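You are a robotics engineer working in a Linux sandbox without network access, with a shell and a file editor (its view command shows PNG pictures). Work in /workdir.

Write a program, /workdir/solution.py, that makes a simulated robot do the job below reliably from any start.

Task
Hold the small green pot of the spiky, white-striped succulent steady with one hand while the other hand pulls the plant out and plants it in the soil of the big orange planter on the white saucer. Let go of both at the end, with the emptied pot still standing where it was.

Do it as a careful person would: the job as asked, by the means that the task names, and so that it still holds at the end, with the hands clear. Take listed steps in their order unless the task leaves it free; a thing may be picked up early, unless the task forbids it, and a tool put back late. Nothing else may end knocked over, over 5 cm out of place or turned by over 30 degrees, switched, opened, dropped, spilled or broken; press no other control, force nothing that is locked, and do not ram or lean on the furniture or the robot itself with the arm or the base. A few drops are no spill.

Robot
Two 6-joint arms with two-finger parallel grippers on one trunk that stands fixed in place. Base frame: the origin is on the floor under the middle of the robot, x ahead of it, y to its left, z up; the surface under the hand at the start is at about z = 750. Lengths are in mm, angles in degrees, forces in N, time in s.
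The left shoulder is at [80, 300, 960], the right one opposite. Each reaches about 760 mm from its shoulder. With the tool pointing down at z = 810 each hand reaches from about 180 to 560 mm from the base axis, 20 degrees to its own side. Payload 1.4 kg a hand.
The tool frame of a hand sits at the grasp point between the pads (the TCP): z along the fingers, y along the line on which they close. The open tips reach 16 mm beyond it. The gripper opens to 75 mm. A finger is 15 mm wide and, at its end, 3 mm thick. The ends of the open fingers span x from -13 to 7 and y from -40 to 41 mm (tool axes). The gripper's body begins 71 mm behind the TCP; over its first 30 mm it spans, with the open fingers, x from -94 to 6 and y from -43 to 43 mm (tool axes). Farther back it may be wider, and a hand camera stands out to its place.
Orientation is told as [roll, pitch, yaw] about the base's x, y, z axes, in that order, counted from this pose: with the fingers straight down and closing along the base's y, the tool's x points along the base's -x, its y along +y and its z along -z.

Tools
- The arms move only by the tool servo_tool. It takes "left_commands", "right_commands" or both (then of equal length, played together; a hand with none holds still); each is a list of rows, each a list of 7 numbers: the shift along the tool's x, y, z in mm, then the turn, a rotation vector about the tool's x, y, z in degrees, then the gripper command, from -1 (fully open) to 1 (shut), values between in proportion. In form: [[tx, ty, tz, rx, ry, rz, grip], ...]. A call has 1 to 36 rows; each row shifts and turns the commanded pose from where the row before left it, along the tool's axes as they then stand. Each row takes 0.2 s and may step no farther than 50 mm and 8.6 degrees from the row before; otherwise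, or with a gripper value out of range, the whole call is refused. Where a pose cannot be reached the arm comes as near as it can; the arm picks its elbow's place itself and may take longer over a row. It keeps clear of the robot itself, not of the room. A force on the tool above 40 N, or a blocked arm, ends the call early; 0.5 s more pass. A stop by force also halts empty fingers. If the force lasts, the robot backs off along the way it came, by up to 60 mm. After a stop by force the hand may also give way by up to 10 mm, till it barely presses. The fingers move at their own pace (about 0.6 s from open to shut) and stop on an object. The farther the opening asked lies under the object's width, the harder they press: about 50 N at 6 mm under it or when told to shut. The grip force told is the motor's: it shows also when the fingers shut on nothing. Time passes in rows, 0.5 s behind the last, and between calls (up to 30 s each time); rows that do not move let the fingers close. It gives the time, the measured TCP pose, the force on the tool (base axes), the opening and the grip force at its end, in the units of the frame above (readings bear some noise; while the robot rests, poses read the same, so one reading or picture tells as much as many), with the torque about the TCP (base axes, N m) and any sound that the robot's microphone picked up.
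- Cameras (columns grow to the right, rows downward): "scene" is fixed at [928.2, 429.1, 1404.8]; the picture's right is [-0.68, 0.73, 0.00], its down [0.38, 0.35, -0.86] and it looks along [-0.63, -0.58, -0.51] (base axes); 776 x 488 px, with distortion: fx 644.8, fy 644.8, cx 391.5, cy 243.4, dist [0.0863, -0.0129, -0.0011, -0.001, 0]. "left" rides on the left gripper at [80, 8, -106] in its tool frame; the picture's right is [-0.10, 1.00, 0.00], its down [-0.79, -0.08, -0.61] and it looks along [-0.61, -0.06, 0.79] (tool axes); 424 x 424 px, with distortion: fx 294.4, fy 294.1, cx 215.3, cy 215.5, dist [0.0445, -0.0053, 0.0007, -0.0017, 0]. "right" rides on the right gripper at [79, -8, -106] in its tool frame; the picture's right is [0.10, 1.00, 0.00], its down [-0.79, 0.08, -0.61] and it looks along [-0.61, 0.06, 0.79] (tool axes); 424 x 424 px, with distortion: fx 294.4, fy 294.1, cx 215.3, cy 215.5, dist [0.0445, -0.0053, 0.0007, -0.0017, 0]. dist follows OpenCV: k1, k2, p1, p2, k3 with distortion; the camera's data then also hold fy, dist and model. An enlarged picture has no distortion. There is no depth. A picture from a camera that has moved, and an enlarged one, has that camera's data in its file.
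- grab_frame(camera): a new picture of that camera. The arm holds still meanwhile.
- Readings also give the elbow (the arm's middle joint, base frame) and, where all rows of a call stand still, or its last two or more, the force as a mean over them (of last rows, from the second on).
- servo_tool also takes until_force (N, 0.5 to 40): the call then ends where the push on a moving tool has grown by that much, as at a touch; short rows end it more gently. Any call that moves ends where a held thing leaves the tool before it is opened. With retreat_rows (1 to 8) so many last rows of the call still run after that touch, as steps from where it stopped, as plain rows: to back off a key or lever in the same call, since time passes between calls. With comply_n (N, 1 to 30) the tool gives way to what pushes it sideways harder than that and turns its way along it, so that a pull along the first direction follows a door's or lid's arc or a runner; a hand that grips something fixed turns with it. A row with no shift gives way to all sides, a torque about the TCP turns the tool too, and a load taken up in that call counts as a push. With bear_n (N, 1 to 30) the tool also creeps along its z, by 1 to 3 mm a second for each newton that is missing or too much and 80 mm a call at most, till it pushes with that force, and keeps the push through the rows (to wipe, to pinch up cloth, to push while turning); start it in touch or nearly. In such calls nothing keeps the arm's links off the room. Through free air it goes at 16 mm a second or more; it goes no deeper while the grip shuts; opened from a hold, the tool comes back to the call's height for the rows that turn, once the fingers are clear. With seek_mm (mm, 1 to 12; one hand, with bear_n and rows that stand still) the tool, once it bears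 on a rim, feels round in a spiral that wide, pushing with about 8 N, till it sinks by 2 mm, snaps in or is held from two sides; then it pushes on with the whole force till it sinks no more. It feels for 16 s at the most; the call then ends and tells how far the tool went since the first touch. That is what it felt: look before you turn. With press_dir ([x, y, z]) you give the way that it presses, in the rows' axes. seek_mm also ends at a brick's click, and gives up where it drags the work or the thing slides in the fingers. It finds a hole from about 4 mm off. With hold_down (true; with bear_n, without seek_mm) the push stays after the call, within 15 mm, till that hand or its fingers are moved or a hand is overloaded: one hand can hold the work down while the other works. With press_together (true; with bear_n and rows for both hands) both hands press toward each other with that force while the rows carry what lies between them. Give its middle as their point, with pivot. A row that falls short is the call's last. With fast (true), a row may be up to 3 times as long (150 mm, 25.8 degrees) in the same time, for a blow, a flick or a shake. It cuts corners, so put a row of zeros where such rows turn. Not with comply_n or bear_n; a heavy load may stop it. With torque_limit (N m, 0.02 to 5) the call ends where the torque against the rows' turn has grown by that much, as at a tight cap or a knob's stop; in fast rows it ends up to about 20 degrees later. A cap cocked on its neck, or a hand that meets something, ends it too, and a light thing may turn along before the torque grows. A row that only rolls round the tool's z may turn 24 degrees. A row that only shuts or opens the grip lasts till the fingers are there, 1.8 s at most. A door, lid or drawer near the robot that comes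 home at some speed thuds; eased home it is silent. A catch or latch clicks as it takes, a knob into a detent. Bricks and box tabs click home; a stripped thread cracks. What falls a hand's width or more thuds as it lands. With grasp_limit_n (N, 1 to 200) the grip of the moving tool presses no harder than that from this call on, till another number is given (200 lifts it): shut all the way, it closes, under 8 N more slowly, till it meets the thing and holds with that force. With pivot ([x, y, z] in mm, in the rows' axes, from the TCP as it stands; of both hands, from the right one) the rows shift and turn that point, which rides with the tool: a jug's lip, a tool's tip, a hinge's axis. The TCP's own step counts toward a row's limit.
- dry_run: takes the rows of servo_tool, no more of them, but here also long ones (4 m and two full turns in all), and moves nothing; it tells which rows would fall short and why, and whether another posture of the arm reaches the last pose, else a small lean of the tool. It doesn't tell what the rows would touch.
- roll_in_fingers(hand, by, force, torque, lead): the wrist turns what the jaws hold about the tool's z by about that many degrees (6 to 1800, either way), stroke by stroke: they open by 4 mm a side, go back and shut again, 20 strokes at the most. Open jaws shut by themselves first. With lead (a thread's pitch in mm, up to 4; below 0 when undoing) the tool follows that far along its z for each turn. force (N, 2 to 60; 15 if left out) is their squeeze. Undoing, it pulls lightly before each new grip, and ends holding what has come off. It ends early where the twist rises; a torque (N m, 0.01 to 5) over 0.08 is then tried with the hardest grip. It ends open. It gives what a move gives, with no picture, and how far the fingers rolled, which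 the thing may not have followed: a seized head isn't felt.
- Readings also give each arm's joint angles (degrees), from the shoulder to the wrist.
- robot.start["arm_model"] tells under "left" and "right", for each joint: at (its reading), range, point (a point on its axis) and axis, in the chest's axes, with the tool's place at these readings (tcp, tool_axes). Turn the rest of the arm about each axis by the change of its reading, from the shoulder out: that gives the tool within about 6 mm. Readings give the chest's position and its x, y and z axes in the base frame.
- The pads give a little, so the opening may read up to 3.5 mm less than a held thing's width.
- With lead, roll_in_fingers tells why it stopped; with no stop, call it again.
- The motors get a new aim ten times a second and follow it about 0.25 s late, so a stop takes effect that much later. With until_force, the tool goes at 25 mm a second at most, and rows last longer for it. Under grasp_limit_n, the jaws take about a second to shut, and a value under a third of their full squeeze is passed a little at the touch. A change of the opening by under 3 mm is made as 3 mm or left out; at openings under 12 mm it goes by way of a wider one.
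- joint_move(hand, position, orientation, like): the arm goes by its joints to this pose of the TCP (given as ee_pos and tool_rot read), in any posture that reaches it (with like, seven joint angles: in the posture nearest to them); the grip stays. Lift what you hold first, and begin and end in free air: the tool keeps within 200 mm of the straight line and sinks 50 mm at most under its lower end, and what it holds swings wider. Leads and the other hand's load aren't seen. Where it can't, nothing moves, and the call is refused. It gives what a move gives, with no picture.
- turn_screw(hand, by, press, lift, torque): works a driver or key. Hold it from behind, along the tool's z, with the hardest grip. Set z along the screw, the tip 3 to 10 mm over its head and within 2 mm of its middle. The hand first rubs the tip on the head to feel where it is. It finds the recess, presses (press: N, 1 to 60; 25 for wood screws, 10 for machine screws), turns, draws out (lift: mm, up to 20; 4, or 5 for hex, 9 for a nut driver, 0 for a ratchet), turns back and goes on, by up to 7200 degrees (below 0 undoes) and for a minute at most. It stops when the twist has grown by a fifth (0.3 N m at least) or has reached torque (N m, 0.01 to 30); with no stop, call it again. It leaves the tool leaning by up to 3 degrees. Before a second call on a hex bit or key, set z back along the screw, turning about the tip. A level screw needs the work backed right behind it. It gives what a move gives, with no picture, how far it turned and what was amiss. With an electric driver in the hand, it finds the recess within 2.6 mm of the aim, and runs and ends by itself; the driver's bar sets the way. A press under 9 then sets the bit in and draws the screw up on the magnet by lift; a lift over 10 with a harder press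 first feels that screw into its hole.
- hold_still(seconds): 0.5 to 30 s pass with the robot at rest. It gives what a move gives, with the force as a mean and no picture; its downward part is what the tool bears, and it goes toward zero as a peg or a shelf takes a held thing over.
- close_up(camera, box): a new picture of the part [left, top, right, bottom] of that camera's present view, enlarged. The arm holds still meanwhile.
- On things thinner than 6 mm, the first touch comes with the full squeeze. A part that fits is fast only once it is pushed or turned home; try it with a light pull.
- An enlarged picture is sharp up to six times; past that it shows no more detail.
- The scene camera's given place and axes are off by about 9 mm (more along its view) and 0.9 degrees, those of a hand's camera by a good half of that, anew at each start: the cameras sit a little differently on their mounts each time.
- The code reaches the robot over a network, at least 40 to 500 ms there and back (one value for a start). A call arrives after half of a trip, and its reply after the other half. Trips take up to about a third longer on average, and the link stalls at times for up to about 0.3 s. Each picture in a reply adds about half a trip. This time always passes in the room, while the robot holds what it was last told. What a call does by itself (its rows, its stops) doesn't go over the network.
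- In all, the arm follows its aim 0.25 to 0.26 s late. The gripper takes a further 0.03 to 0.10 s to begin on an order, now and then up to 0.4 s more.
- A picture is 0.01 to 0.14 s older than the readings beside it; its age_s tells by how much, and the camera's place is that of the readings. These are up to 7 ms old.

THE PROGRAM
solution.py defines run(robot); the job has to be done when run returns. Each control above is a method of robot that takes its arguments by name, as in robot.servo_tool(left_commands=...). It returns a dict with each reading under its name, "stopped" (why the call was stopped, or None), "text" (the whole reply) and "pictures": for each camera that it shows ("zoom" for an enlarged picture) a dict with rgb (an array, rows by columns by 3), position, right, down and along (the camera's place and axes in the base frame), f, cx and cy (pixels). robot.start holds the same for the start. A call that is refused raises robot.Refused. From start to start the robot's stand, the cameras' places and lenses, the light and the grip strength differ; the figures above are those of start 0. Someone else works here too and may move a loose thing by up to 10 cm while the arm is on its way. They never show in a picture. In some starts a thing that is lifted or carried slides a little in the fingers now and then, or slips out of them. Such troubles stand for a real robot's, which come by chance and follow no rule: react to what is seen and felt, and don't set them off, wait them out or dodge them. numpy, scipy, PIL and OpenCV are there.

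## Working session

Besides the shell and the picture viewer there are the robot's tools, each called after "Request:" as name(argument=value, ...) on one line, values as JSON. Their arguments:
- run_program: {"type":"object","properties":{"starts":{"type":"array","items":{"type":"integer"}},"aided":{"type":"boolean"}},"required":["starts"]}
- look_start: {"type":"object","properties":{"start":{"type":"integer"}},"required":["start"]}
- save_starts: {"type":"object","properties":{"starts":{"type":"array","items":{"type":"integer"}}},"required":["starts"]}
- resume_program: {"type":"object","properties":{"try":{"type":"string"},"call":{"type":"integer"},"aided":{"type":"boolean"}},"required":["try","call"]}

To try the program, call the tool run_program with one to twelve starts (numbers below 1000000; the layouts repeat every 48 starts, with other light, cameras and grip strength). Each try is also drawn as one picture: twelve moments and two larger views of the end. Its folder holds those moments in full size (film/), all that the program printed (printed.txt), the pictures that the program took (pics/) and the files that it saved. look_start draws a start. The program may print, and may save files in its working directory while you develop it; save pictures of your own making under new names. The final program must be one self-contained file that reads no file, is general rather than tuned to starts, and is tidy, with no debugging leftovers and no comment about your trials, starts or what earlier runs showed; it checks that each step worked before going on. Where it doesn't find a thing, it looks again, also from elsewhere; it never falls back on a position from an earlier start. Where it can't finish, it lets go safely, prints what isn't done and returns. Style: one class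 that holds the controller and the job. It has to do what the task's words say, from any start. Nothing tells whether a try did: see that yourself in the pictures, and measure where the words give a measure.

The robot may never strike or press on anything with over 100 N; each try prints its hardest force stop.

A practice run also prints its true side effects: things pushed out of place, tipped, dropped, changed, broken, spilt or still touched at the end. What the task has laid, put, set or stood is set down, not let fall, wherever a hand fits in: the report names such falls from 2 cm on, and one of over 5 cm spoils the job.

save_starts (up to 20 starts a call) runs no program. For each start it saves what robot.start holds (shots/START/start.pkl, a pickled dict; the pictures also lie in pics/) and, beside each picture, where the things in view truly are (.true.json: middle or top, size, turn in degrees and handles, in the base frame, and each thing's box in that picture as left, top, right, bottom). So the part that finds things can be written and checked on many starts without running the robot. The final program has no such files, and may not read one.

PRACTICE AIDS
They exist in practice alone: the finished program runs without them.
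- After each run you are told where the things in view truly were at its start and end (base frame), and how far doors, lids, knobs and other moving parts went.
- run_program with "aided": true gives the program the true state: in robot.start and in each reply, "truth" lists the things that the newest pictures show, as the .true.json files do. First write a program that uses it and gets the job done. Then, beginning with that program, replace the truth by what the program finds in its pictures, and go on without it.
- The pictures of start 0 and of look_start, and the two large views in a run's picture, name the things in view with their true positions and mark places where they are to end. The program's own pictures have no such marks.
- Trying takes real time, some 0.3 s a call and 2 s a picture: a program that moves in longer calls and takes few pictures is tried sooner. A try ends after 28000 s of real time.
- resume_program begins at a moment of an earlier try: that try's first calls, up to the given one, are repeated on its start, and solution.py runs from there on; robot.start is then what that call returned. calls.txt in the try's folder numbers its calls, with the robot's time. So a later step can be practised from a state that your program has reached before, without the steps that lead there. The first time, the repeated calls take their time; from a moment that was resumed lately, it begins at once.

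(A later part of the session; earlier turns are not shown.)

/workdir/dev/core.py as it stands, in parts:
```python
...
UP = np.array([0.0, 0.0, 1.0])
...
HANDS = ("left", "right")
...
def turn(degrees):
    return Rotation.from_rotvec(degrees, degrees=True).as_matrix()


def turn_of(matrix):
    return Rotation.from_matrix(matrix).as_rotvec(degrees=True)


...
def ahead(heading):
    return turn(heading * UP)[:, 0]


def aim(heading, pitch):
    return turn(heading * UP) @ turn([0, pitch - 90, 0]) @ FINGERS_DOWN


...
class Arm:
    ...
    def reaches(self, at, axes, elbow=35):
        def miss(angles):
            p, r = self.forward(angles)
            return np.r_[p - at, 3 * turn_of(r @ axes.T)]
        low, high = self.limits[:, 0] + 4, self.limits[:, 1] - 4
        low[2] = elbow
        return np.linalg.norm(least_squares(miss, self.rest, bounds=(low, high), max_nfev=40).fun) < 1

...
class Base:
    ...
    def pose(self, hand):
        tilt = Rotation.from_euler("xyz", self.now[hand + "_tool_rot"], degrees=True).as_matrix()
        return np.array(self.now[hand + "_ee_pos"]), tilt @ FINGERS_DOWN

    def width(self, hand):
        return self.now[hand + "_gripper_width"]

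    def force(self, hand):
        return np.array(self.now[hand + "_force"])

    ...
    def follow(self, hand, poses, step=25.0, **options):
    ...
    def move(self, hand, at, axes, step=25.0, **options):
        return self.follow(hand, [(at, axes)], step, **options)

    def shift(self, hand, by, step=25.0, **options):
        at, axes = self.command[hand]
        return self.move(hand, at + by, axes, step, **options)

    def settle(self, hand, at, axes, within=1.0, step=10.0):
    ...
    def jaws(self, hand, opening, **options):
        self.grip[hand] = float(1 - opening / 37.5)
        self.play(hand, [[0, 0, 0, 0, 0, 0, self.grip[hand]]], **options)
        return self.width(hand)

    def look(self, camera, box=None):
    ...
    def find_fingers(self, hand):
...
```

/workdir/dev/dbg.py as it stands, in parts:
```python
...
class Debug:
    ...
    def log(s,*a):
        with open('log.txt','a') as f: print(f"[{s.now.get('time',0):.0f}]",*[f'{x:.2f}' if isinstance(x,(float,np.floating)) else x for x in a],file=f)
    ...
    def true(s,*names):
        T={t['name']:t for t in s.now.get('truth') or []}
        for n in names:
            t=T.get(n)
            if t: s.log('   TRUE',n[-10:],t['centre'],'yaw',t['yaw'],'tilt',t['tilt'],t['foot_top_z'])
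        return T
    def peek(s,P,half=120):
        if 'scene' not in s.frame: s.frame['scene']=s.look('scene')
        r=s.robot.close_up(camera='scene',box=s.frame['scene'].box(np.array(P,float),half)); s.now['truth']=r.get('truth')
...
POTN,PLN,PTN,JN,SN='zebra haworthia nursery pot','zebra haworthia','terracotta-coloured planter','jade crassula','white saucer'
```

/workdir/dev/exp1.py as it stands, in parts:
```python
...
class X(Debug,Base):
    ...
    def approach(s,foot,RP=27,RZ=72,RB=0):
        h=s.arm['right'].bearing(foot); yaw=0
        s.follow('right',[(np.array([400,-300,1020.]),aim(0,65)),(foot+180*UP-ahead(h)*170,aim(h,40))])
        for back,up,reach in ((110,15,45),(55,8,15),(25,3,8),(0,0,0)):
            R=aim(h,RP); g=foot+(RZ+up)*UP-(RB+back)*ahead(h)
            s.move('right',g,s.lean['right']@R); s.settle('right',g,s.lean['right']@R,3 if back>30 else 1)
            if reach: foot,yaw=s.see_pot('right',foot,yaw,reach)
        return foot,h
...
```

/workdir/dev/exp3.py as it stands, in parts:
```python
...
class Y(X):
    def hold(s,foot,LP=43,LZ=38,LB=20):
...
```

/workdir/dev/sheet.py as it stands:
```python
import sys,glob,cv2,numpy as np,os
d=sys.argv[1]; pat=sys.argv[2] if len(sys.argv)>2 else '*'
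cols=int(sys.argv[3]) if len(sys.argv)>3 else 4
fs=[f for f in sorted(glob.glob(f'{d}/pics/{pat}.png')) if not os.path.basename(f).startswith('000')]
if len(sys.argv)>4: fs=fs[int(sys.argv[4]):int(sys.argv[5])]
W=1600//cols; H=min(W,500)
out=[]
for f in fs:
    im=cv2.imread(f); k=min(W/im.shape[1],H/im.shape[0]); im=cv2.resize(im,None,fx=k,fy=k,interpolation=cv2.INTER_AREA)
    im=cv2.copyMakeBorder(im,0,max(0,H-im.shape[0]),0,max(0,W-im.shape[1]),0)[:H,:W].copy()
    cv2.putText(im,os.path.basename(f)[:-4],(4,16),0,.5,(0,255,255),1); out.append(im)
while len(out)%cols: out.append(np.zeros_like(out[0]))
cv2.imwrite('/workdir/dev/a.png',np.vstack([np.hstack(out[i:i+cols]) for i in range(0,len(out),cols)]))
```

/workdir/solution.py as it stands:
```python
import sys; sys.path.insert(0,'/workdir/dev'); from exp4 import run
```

Request:
run_program(starts=[11], aided=true)

```text
start 11: the program ran to its end; ended at 95 s after 77 calls; force stops 0; side effects: pot spare is still touched; haworthia is still touched; crassula green is still touched; haworthia does not stay where it was left; picture: runs/013_start11/film.png
truly, at the start (base frame, mm): zebra haworthia nursery pot middle [560.0, 100.0, 779.0], turned -90.0 degrees; zebra haworthia middle [560.0, 98.0, 806.0], turned -90.0 degrees; terracotta-coloured planter middle [565.0, -149.0, 815.0], turned -90.0 degrees; jade crassula middle [522.0, -101.0, 841.0], turned -90.0 degrees; white saucer middle [560.0, -150.0, 761.0], turned -90.0 degrees; metal scoop middle [745.0, 300.0, 771.0], turned 82.0 degrees; spoon middle [822.0, 300.0, 759.0], turned -84.0 degrees
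truly, at the end (base frame, mm): zebra haworthia nursery pot middle [556.0, 96.0, 780.0], turned -88.0 degrees; zebra haworthia middle [608.0, -161.0, 891.0], turned -63.0 degrees; jade crassula middle [539.0, -130.0, 854.0], turned -110.0 degrees; terracotta-coloured planter middle [567.0, -148.0, 814.0], turned -90.0 degrees; white saucer middle [561.0, -149.0, 761.0], turned -90.0 degrees; metal scoop middle [745.0, 300.0, 771.0], turned 82.0 degrees; potting mix tub middle [825.0, 85.0, 785.0], turned -90.0 degrees; spoon middle [822.0, 300.0, 759.0], turned -84.0 degrees
truly, parts that move: plant mister trigger turns from 0 (shut) to 20 (open) degrees: -0 at the start, -0 to -0 on the way, -0 at the end
```

```bash
cd /workdir; cat runs/013_start11/log.txt | sed -n '8,200p' | cut -c1-200; python dev/sheet.py runs/013_start11 '*' 5 2 40
```

```text
[8] 90 1000 40 70 True
[10] time: 10.4
left_ee_pos: [398.6, 297.5, 890.0]
left_tool_rot: [-0.4, -0.2, -0.6]
left_force: [-0.5, 0.1, -0.2]
left_ft_torque: [-0.02, 0.01, 0.0]
left_gripper_width: 75.0
left_grip_force: 0.1
left_joint angles: [0.3, 26.6, 0.0, 92.2, 61.0, 89.6, -0.3]
left_elbow: [197.9, 299.1, 1196.1]
right_ee_pos: 
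[10] 40 1000 40 60 True
[12] time: 12.1
left_ee_pos: [398.6, 297.5, 890.0]
left_tool_rot: [-0.4, -0.2, -0.6]
left_force: [0.8, -0.2, 0.9]
left_ft_torque: [-0.01, -0.01, 0.0]
left_gripper_width: 75.0
left_grip_force: 0.0
left_joint angles: [0.3, 26.6, 0.0, 92.2, 61.0, 89.6, -0.3]
left_elbow: [197.9, 299.1, 1196.1]
right_ee_pos: 
[12] 130 930 60 50 True
[14] time: 14.3
left_ee_pos: [398.6, 297.4, 890.0]
left_tool_rot: [-0.4, -0.2, -0.6]
left_force: [-0.2, -0.2, 0.8]
left_ft_torque: [-0.01, 0.0, 0.06]
left_gripper_width: 75.0
left_grip_force: 0.0
left_joint angles: [0.3, 26.6, 0.0, 92.2, 61.0, 89.6, -0.3]
left_elbow: [197.9, 299.1, 1196.1]
right_ee_pos: 
[24] settle left 1 [ 0.6 -0.1 -0.3] [-5.  -1.6  1.5]
[24] pot left 0.64 [566.3  93.  739.5] lean [1.5 4.9 0. ] yaw -1.64 tcp-foot [ -9.4 111.8  98.2]
[28] settle left 1 [0.3 0.4 0.7] [1.1 0.3 0.4]
[28] pot left 0.63 [567.   94.  739.3] lean [1.7 5.2 0. ] yaw -1.69 tcp-foot [-3.2 79.4 56.9]
[32] settle left 2 [-0.  -0.7 -0. ] [-0.2  1.1  2.2]
[32] pot left 0.56 [567.5  94.2 739.2] lean [2.7 4.7 0. ] yaw -1.67 tcp-foot [-2.8 64.1 46.1]
[35] settle left 0 [-0.1  0.6  0.3] [10.2  1.3 -3.2]
[35] [4.1, 74.1, 0.0, 51.6, 52.9, 45.2, 98.7]
[37] left width 45.90 11.60 [1.4 0.5 0. ]
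[37]    TRUE ursery pot [558.0, 99.0, 779.0] yaw -87.00 tilt 0 [750.0, 808.0]
[37]    TRUE  haworthia [557.0, 97.0, 806.0] yaw -88.00 tilt 0 [753.0, 860.0]
[46] settle right 1 [ 0.4 -0.1  0.1] [-0.8 -0.7  1.4]
[46] pot right 0.69 [561.  108.4 761.7] lean [2.6 1.8 0. ] yaw 3.64 tcp-foot [-82.6 -74.1  91.4]
[50] settle right 1 [0.3 0.2 1.9] [-3.3 -2.2  1.2]
[50] pot right 0.55 [568.4 113.5 762.2] lean [1.2 5.7 0. ] yaw -2.03 tcp-foot [-46.2 -36.2  97.4]
[53] settle right 1 [-0.4 -0.1 -0.2] [-4.6 -4.6  1. ]
[53] pot right 0.56 [559.1 106.3 760. ] lean [3.7 0.8 0. ] yaw 2.17 tcp-foot [-6.7 -5.4 93. ]
[57] settle right 1 [ 0.5 -0.1 -0.5] [-1.5 -1.8  1.4]
[57]    TRUE ursery pot [558.0, 99.0, 779.0] yaw -88.00 tilt 0 [750.0, 808.0]
[57]    TRUE  haworthia [557.0, 97.0, 806.0] yaw -88.00 tilt 0 [753.0, 860.0]
[59] right width 57.20 16.40 [-0.8 -1.2  1. ]
[64]    TRUE ursery pot [556.0, 97.0, 779.0] yaw -88.00 tilt 0 [750.0, 808.0]
[64]    TRUE  haworthia [552.0, 87.0, 870.0] yaw -88.00 tilt 2 [816.0, 925.0]
[74] settle right 2 [ 0.4 -0.  -0.2] [-5.9  1.1 -3.2]
[74]    TRUE  haworthia [583.0, -165.0, 956.0] yaw -66.00 tilt 6 [899.0, 1014.0]
[74]    TRUE e crassula [528.0, -134.0, 855.0] yaw -108.00 tilt 32 [758.0, 951.0]
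[78] push [ 583.2 -155.5  949. ] [ 584.6 -158.2  946.1] [4.6 0.5 1.8] 57.20
[78]    TRUE  haworthia [585.0, -166.0, 912.0] yaw -66.00 tilt 6 [855.0, 970.0]
[78]    TRUE e crassula [527.0, -134.0, 854.0] yaw -107.00 tilt 32 [758.0, 950.0]
[79] push [ 583.5 -155.8  940.6] [ 584.6 -158.2  936.1] [ 0.1 -0.3  1.9] 57.20
[79]    TRUE  haworthia [585.0, -166.0, 904.0] yaw -66.00 tilt 6 [847.0, 962.0]
[79]    TRUE e crassula [527.0, -134.0, 854.0] yaw -107.00 tilt 31 [758.0, 950.0]
[80] push [ 583.2 -155.6  931.4] [ 584.6 -158.2  926.1] [ 0.2 -0.3  1.4] 57.20
[80]    TRUE  haworthia [585.0, -166.0, 895.0] yaw -66.00 tilt 6 [838.0, 953.0]
[80]    TRUE e crassula [527.0, -134.0, 854.0] yaw -107.00 tilt 31 [758.0, 950.0]
[82] push [ 586.4 -155.9  926.2] [ 584.6 -158.2  916.1] [ 2.8 -0.5  2.8] 57.20
[82]    TRUE  haworthia [589.0, -166.0, 890.0] yaw -66.00 tilt 6 [832.0, 948.0]
[82]    TRUE e crassula [527.0, -135.0, 852.0] yaw -108.00 tilt 32 [757.0, 948.0]
[84] push [ 590.8 -155.8  926.2] [ 584.6 -158.2  906.1] [ 0.6 -0.2  5. ] 57.10
[84]    TRUE  haworthia [595.0, -166.0, 891.0] yaw -66.00 tilt 7 [832.0, 949.0]
[84]    TRUE e crassula [530.0, -135.0, 853.0] yaw -108.00 tilt 32 [756.0, 949.0]
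[85] push [ 593.7 -155.4  926.3] [ 584.6 -158.2  896.1] [-0.7  0.   5.4] 57.10
[85]    TRUE  haworthia [599.0, -166.0, 891.0] yaw -65.00 tilt 9 [832.0, 950.0]
[85]    TRUE e crassula [532.0, -135.0, 853.0] yaw -109.00 tilt 32 [756.0, 950.0]
[86] push [ 596.1 -154.   926.4] [ 584.6 -158.2  886.1] [-0.5 -1.   7.7] 57.10
[86]    TRUE  haworthia [603.0, -165.0, 892.0] yaw -65.00 tilt 10 [832.0, 951.0]
[86]    TRUE e crassula [533.0, -134.0, 853.0] yaw -110.00 tilt 32 [755.0, 951.0]
[88] push [ 596.6 -153.3  926. ] [ 584.6 -158.2  876.1] [-0.1  0.1  9.5] 57.10
[88]    TRUE  haworthia [603.0, -165.0, 891.0] yaw -65.00 tilt 9 [832.0, 950.0]
[88]    TRUE e crassula [534.0, -134.0, 853.0] yaw -110.00 tilt 32 [755.0, 951.0]
[90] push [ 597.9 -152.1  926. ] [ 584.6 -158.2  866.1] [-3.4 -1.8 11.9] 57.10
[90]    TRUE  haworthia [604.0, -164.0, 891.0] yaw -64.00 tilt 9 [832.0, 950.0]
[90]    TRUE e crassula [535.0, -133.0, 853.0] yaw -110.00 tilt 32 [755.0, 952.0]
[91] push [ 599.7 -149.9  926.7] [ 584.6 -158.2  856.1] [-2.9 -1.7 13.5] 57.10
[91]    TRUE  haworthia [605.0, -163.0, 891.0] yaw -64.00 tilt 7 [833.0, 949.0]
[91]    TRUE e crassula [536.0, -132.0, 853.0] yaw -110.00 tilt 31 [755.0, 952.0]
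[92] push [ 601.7 -147.6  927.5] [ 584.6 -158.2  846.1] [-3.4 -1.4 15.7] 56.90
[92]    TRUE  haworthia [607.0, -162.0, 891.0] yaw -63.00 tilt 5 [834.0, 947.0]
[92]    TRUE e crassula [538.0, -131.0, 854.0] yaw -110.00 tilt 31 [755.0, 952.0]
[94] push [ 603.4 -145.4  928.1] [ 584.6 -158.2  836.1] [-3.  -1.6 17.2] 56.90
[94]    TRUE  haworthia [608.0, -161.0, 891.0] yaw -63.00 tilt 3 [836.0, 946.0]
[94]    TRUE e crassula [539.0, -130.0, 854.0] yaw -110.00 tilt 30 [755.0, 953.0]
```

View /workdir/dev/a.png

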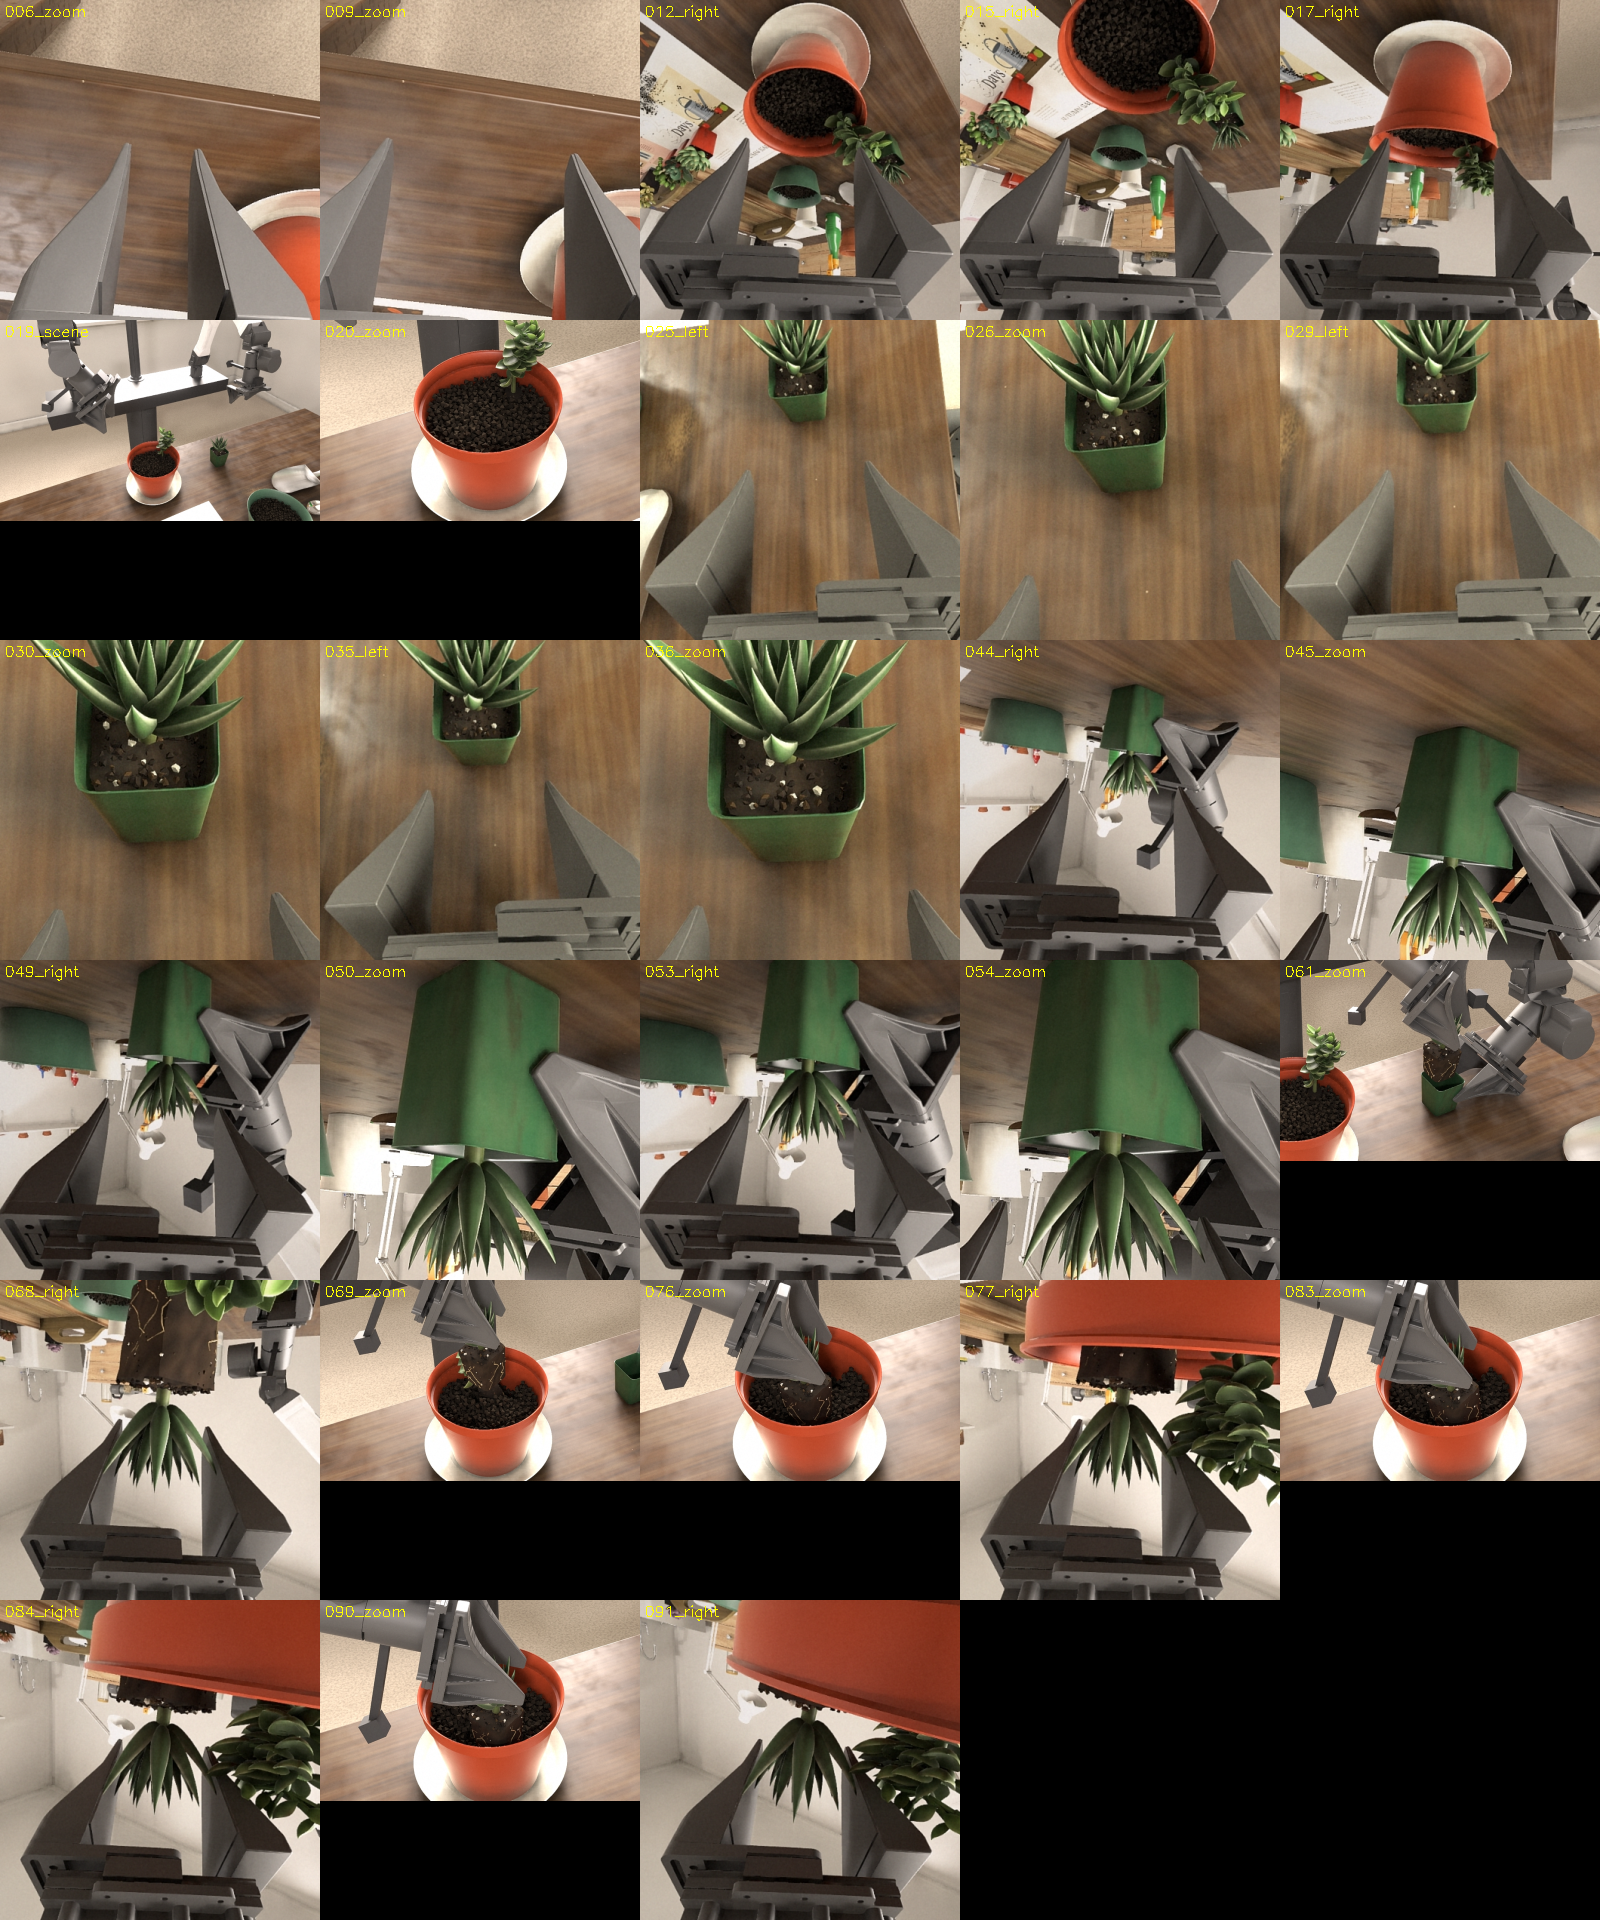

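View /workdir/runs/013_start11/film.png

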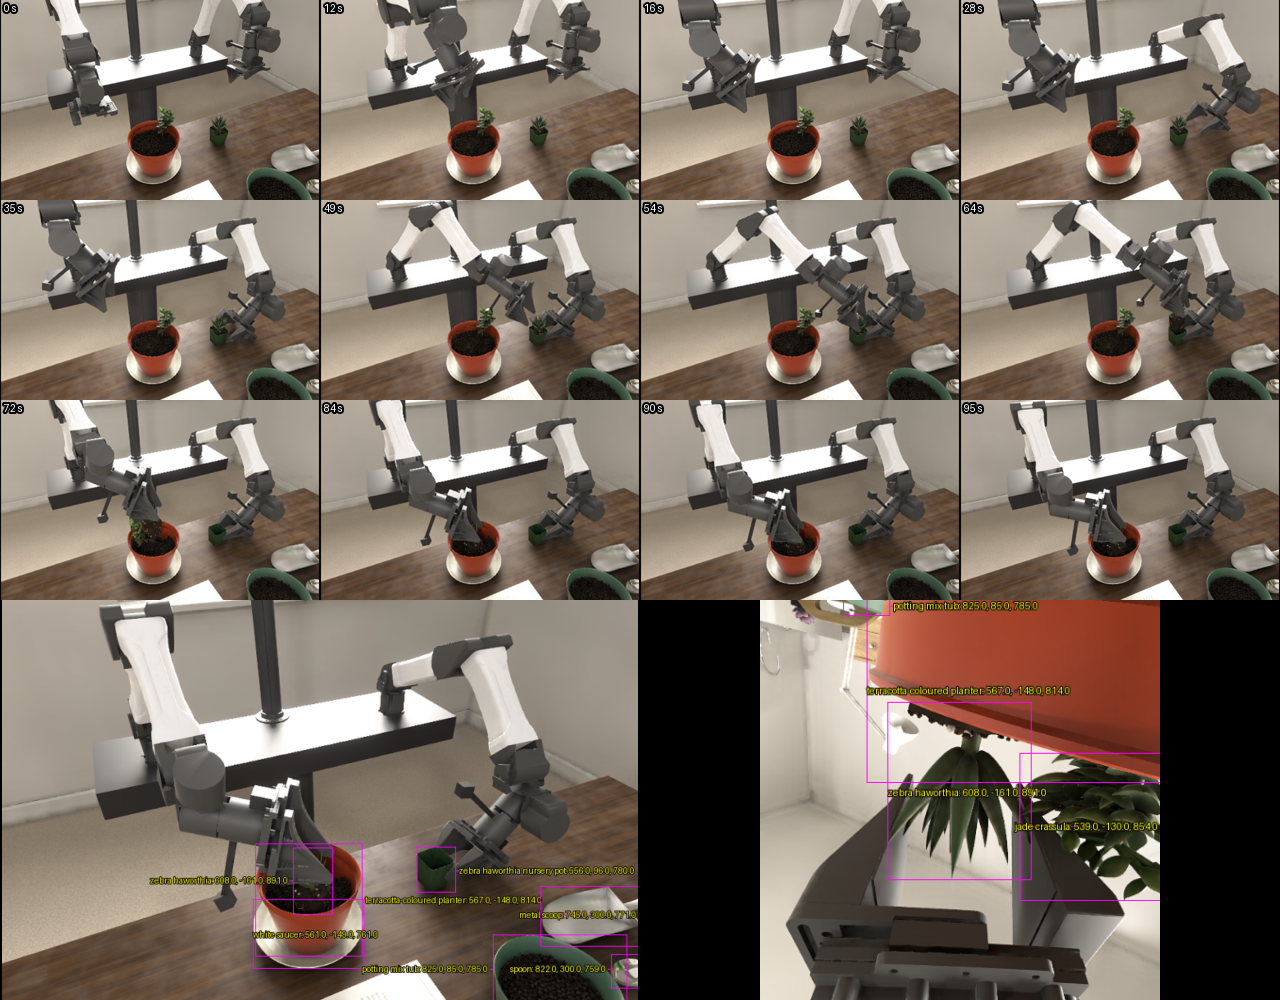

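```bash
cd /workdir/dev; cat >> dbg.py <<'E'
class Counted:
    def __init__(s,robot): s.r=robot; s.calls=0; s.start=robot.start; s.Refused=robot.Refused
    def __getattr__(s,k):
        f=getattr(s.r,k)
        def g(**kw):
            s.calls+=1; return f(**kw)
        return g
def checkpoint(s,name,**extra):
    s.now.update(s.robot.hold_still(seconds=0.5))
    d={k:v for k,v in s.__dict__.items() if k!='robot'}; d['extra']=extra
    pickle.dump(d,open(f'/workdir/dev/tmp/{name}.pkl','wb')); print('checkpoint',name,s.robot.calls)
def restore(cls,robot,name):
    s=cls.__new__(cls); s.__dict__.update(pickle.load(open(f'/workdir/dev/tmp/{name}.pkl','rb'))); s.robot=Counted(robot); return s
E
cat > exp5.py <<'E'
from exp3 import *
def run(robot):
    s=Y(Counted(robot)); T=s.true(POTN,PTN,JN); foot=np.array(T[POTN]['centre']); foot[2]=750; P=np.array(T[PTN]['centre']); P[2]=838
    for h in HANDS: s.log(s.find_fingers(h))
    s.hold(foot); s.true(POTN,PLN)
    f,h=s.approach(foot,25,88,-5); s.true(POTN,PLN)
    s.log('right width',s.jaws('right',0,grasp_limit_n=25),s.now['right_grip_force'],s.force('right'))
    s.shift('right',100*UP,5); s.peek(foot+100*UP,150); s.true(POTN,PLN)
    L=s.lean['right']; off=f-foot
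    g=P+[14,-16,0]+off+5*ahead(60); top=g.copy(); top[2]=1060
    s.log(s.arm['right'].reaches(top,L@aim(60,25)),s.arm['right'].reaches(f+300*UP-80*ahead(h),L@aim(h,25)))
    s.follow('right',[(f+200*UP-60*ahead(h),L@aim(h,25)),(f+300*UP-80*ahead(h),L@aim(h,25)),(top,L@aim(60,25))],12)
    g[2]+=100
    s.move('right',g,L@aim(60,25),12); s.settle('right',g,L@aim(60,25),2)
    s.look('right'); s.peek(P+40*UP,130); s.true(PLN,JN)
    checkpoint(s,'above',P=P,g=g,R=L@aim(60,25))
E
cd ..; echo "import sys; sys.path.insert(0,'/workdir/dev'); from exp5 import run" > solution.py
```

```text
(no output)
```

Request:
run_program(starts=[11], aided=true)

```text
start 11: the program ran to its end; ended at 70 s after 53 calls; force stops 0; side effects: pot spare is still touched; haworthia is still touched; picture: runs/014_start11/film.png
truly, at the start (base frame, mm): zebra haworthia nursery pot middle [560.0, 100.0, 779.0], turned -90.0 degrees; zebra haworthia middle [560.0, 98.0, 806.0], turned -90.0 degrees; terracotta-coloured planter middle [565.0, -149.0, 815.0], turned -90.0 degrees; jade crassula middle [522.0, -101.0, 841.0], turned -90.0 degrees; white saucer middle [560.0, -150.0, 761.0], turned -90.0 degrees; metal scoop middle [745.0, 300.0, 771.0], turned 82.0 degrees; spoon middle [822.0, 300.0, 759.0], turned -84.0 degrees
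truly, at the end (base frame, mm): zebra haworthia nursery pot middle [556.0, 96.0, 781.0], turned -88.0 degrees; zebra haworthia middle [586.0, -166.0, 910.0], turned -68.0 degrees; jade crassula middle [522.0, -101.0, 841.0], turned -90.0 degrees; terracotta-coloured planter middle [565.0, -149.0, 815.0], turned -90.0 degrees; white saucer middle [560.0, -150.0, 761.0], turned -90.0 degrees; metal scoop middle [745.0, 300.0, 771.0], turned 82.0 degrees; potting mix tub middle [825.0, 85.0, 785.0], turned -90.0 degrees; spoon middle [822.0, 300.0, 759.0], turned -84.0 degrees; gravel cup middle [915.0, 230.0, 793.0], turned -90.0 degrees
truly, parts that move: plant mister trigger turns from 0 (shut) to 20 (open) degrees: -0 at the start, -0 to -0 on the way, -0 at the end
checkpoint above 53
```

```bash
cd /workdir/dev; cat > exp6.py <<'E'
from exp3 import *
import json
def run(robot):
    C=json.load(open('/workdir/dev/tmp/cfg.json'))
    s=restore(Y,robot,'above'); P,g,R=[s.extra[k] for k in 'P g R'.split()]
    def show(tag):
        p,r=s.pose('right'); T={t['name']:t for t in s.now.get('truth') or []}; t=T.get(PLN,{}); j=T.get(JN,{}); q=T.get(PTN,{})
        s.log(tag,'p',p-g,'cmd',s.command['right'][0]-p,'rot',turn_of(r@R.T),'F',s.force('right'),s.width('right'),'| plant',t.get('centre'),t.get('yaw'),t.get('tilt'),t.get('foot_top_z'),'jade',j.get('centre'),j.get('tilt'),'planter',q.get('centre'),q.get('tilt'))
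    s.shift('right',-25*UP,5); show('touch')
    for i in range(C['n']):
        p,r=s.pose('right'); at,axes=s.command['right']
        at=at+0.7*(g-p)*[1,1,0]; at[2]=max(p[2]-C['D'],at[2]-12); axes=turn(0.7*turn_of(R@r.T))@axes
        poses=[]
        for k in range(C['cycles']):
            for w in C['wig']:
                Rw=turn(np.array(w[:3],float)); pivot=-C['pivot']*UP
                poses.append((at+pivot-Rw@pivot+np.array(w[3:6] or [0,0,0]),Rw@axes))
        poses.append((at,axes))
        s.follow('right',poses); show(i)
        if i%5==4: s.peek(P+20*UP,110)
    s.look('right')
E
echo '{"n":15,"D":35,"cycles":2,"pivot":0,"wig":[[0,0,17],[0,0,-17]]}' > tmp/cfg.json
cd ..; echo "import sys; sys.path.insert(0,'/workdir/dev'); from exp6 import run" > solution.py
```

```text
(no output)
```

Request:
resume_program(try="014_start11", call=53, aided=true)

```text
start 11: the program ran to its end; ended at 157 s after 20 calls; force stops 0; side effects: saucer was pushed out of place; pot spare is still touched; haworthia is still touched; planter is still touched; crassula green is still touched; picture: runs/015_start11/film.png
truly, at the start (base frame, mm): zebra haworthia nursery pot middle [560.0, 100.0, 779.0], turned -90.0 degrees; zebra haworthia middle [560.0, 98.0, 806.0], turned -90.0 degrees; terracotta-coloured planter middle [565.0, -149.0, 815.0], turned -90.0 degrees; jade crassula middle [522.0, -101.0, 841.0], turned -90.0 degrees; white saucer middle [560.0, -150.0, 761.0], turned -90.0 degrees; metal scoop middle [745.0, 300.0, 771.0], turned 82.0 degrees; spoon middle [822.0, 300.0, 759.0], turned -84.0 degrees
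truly, at the end (base frame, mm): zebra haworthia nursery pot middle [557.0, 97.0, 781.0], turned -88.0 degrees; zebra haworthia middle [593.0, -164.0, 829.0], turned -72.0 degrees; terracotta-coloured planter middle [575.0, -163.0, 815.0], turned -72.0 degrees; jade crassula middle [517.0, -133.0, 842.0], turned -65.0 degrees; white saucer middle [577.0, -175.0, 761.0], turned -22.0 degrees; metal scoop middle [745.0, 300.0, 771.0], turned 82.0 degrees; potting mix tub middle [825.0, 85.0, 785.0], turned -90.0 degrees; green echeveria nursery pot middle [859.0, -179.0, 779.0], turned -89.0 degrees; spoon middle [822.0, 300.0, 759.0], turned -84.0 degrees; blue echeveria middle [921.0, -182.0, 800.0], turned -92.0 degrees; blue echeveria nursery pot middle [926.0, -180.0, 779.0], turned -92.0 degrees; gravel cup middle [915.0, 230.0, 793.0], turned -90.0 degrees; string-of-tears succulent middle [968.0, -193.0, 802.0], turned -93.0 degrees; string-of-tears succulent nursery pot middle [992.0, -183.0, 779.0], turned -93.0 degrees
```

```bash
cd /workdir; cat runs/015_start11/log.txt | cut -c1-260; python dev/sheet.py runs/015_start11 '*' 4
```

```text
[72] touch p [  2.7  -1.8 -19.3] cmd [-1.  -1.  -5.3] rot [ 0.2 -0.7 -0.3] F [0.3 0.1 1.7] 56.90 | plant [588.0, -167.0, 892.0] -68.00 6 [834.0, 949.0] jade [522.0, -101.0, 841.0] 0 planter [565.0, -149.0, 815.0] 0
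[77] 0 p [ -0.6  -0.5 -33.5] cmd [ 0.4 -1.  -3.1] rot [ 0.2 -0.9  0.1] F [-6.1  1.  -0.2] 56.90 | plant [584.0, -166.0, 878.0] -67.00 6 [820.0, 935.0] jade [522.0, -101.0, 841.0] 0 planter [565.0, -149.0, 815.0] 0
[83] 1 p [  2.   -0.2 -42.6] cmd [-1.8 -0.9 -6. ] rot [ 0.2 -0.6  0.1] F [-5.5  0.8 -0.7] 56.90 | plant [587.0, -165.0, 868.0] -67.00 6 [811.0, 926.0] jade [522.0, -101.0, 841.0] 0 planter [565.0, -149.0, 815.0] 0
[88] 2 p [  1.7   0.3 -51.3] cmd [-2.9 -1.3 -9.3] rot [ 0.1 -0.6  0.3] F [0.8 0.7 1.2] 56.90 | plant [587.0, -165.0, 860.0] -67.00 6 [802.0, 917.0] jade [522.0, -101.0, 841.0] 0 planter [565.0, -149.0, 815.0] 0
[94] 3 p [  1.8   1.1 -61. ] cmd [ -4.2  -2.3 -11.6] rot [ 0.4 -0.6  0.2] F [-6.   1.6  1.3] 56.90 | plant [587.0, -164.0, 850.0] -67.00 7 [792.0, 909.0] jade [522.0, -101.0, 841.0] 0 planter [565.0, -149.0, 815.0] 0
[100] 4 p [  1.5   0.9 -69. ] cmd [ -5.2  -2.9 -15.6] rot [ 0.2 -0.9 -0. ] F [-5.8  0.7  3. ] 56.90 | plant [587.0, -164.0, 843.0] -67.00 8 [784.0, 901.0] jade [522.0, -101.0, 841.0] 0 planter [565.0, -149.0, 815.0] 0
[106] 5 p [  2.5   2.  -75.6] cmd [ -7.2  -4.6 -21. ] rot [ 0.4 -1.3  0.8] F [-8.2  0.4  4.8] 56.90 | plant [589.0, -162.0, 837.0] -66.00 8 [778.0, 896.0] jade [523.0, -100.0, 841.0] 0 planter [566.0, -149.0, 815.0] 0
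[111] 6 p [  6.2   1.3 -80.2] cmd [-12.7  -5.3 -28.4] rot [ 0.1 -2.1  0.2] F [-5.9  0.9  5.1] 56.90 | plant [594.0, -163.0, 833.0] -67.00 9 [773.0, 892.0] jade [522.0, -112.0, 841.0] 0 planter [572.0, -154.0, 815.0] 0
[116] 7 p [  5.3  -2.  -83.9] cmd [-16.2  -2.9 -31.3] rot [-0.5 -2.1 -0.5] F [-6.9  0.6  5.1] 56.90 | plant [596.0, -165.0, 831.0] -67.00 14 [769.0, 893.0] jade [523.0, -122.0, 842.0] 0 planter [577.0, -158.0, 815.0] 0
[122] 8 p [  5.2  -4.8 -87.1] cmd [-19.8   1.3 -31.8] rot [-0.5 -0.9 -0.6] F [-8.1 -0.4  6.5] 56.90 | plant [598.0, -168.0, 830.0] -68.00 17 [766.0, 893.0] jade [522.0, -138.0, 842.0] 3 planter [581.0, -167.0, 815.0] 0
[128] 9 p [  5.   -2.  -88.3] cmd [-23.2   1.9 -33.8] rot [-0.4 -1.4 -0.5] F [-4.2  0.   6.2] 56.70 | plant [598.0, -165.0, 829.0] -68.00 17 [765.0, 892.0] jade [522.0, -135.0, 842.0] 3 planter [581.0, -165.0, 815.0] 0
[134] 10 p [  1.9  -1.  -88.1] cmd [-23.6   2.3 -35.2] rot [-0.2 -0.8  0.1] F [-3.1  0.6  6.5] 56.60 | plant [595.0, -165.0, 829.0] -68.00 17 [765.0, 892.0] jade [518.0, -136.0, 842.0] 3 planter [577.0, -165.0, 815.0] 0
[139] 11 p [  0.5   0.9 -87.7] cmd [-23.6   1.1 -35.4] rot [ 0.3 -0.1  0.2] F [-5.5 -0.2  6.4] 56.40 | plant [593.0, -164.0, 829.0] -69.00 17 [765.0, 892.0] jade [515.0, -137.0, 842.0] 3 planter [575.0, -165.0, 815.0] 0
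[145] 12 p [ -0.5   0.6 -88. ] cmd [-22.9   0.8 -34.7] rot [ 0.1  0.1 -0.2] F [-2.6  0.4  4.7] 56.20 | plant [593.0, -164.0, 829.0] -70.00 17 [765.0, 892.0] jade [515.0, -136.0, 842.0] 3 planter [575.0, -165.0, 815.0] 0
[150] 13 p [ -1.3   1.1 -89. ] cmd [-21.8  -0.1 -34. ] rot [-0.2  0.6  0.1] F [-6.   0.6  5.6] 55.60 | plant [592.0, -164.0, 829.0] -71.00 18 [765.0, 893.0] jade [515.0, -134.0, 842.0] 3 planter [574.0, -164.0, 815.0] 0
[156] 14 p [ -0.6   0.3 -88.9] cmd [-21.6  -0.1 -35.1] rot [0.2 0.1 0.1] F [-6.3  0.   6.7] 54.90 | plant [593.0, -164.0, 829.0] -72.00 19 [764.0, 893.0] jade [517.0, -133.0, 842.0] 3 planter [575.0, -163.0, 815.0] 0
```

View /workdir/dev/a.png

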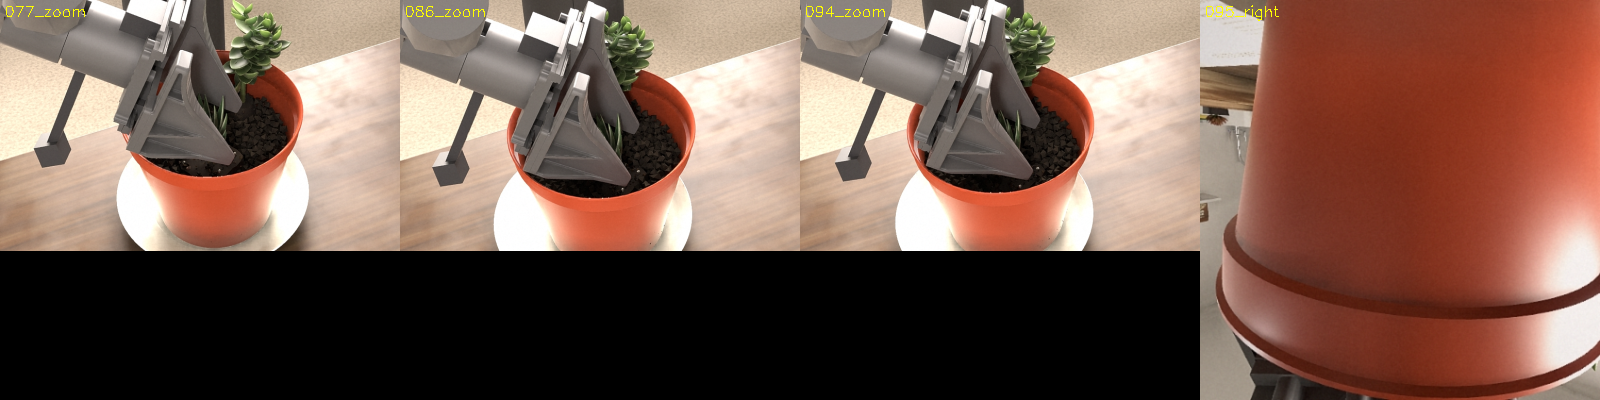

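```bash
cd /workdir; ls runs/014_start11; grep 'pot ' runs/014_start11/log.txt | grep -v TRUE; python - <<'E'
import cv2,glob,numpy as np
fs=sorted(glob.glob('/workdir/runs/014_start11/m*.png'))
ims=[cv2.resize(cv2.imread(f),(530,530),interpolation=cv2.INTER_CUBIC) for f in fs]
cv2.imwrite('/workdir/dev/a.png',np.vstack([np.hstack(ims[:3]),np.hstack(ims[3:6])]))
E
```

```text
calls.txt
film
film.png
log.txt
m05.png
m07.png
m09.png
m11.png
m13.png
m15.png
pics
printed.txt
solution.py
v00_left.pkl
v01_left.pkl
v02_right.pkl
v03_right.pkl
v04_left.pkl
v05_left.pkl
v06_left.pkl
v07_left.pkl
v08_left.pkl
v09_left.pkl
v10_right.pkl
v11_right.pkl
v12_right.pkl
v13_right.pkl
v14_right.pkl
v15_right.pkl
v16_scene.pkl
v17_right.pkl
[14] pot left 0.65 [565.9  92.  739.1] lean [1.4 4.9 0. ] yaw -1.57 tcp-foot [ -8.4 114.  100.3]
[18] pot left 0.63 [567.6  93.9 739.5] lean [1.9 5.1 0. ] yaw -1.65 tcp-foot [-3.3 78.3 56. ]
[22] pot left 0.56 [568.   94.2 739.4] lean [2.6 4.7 0. ] yaw -1.76 tcp-foot [-3.1 64.5 45.8]
[34] pot right 0.66 [562.1 110.2 762.4] lean [2.6 2.5 0. ] yaw 3.12 tcp-foot [-83.5 -76.8  91.5]
[38] pot right 0.56 [569.1 114.4 762.4] lean [1.2 6.1 0. ] yaw -1.88 tcp-foot [-46.1 -34.8  96.7]
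[43] pot right 0.55 [560.8 105.2 760.3] lean [3.9 1.2 0. ] yaw 2.43 tcp-foot [-6.5 -2.8 93.3]
```

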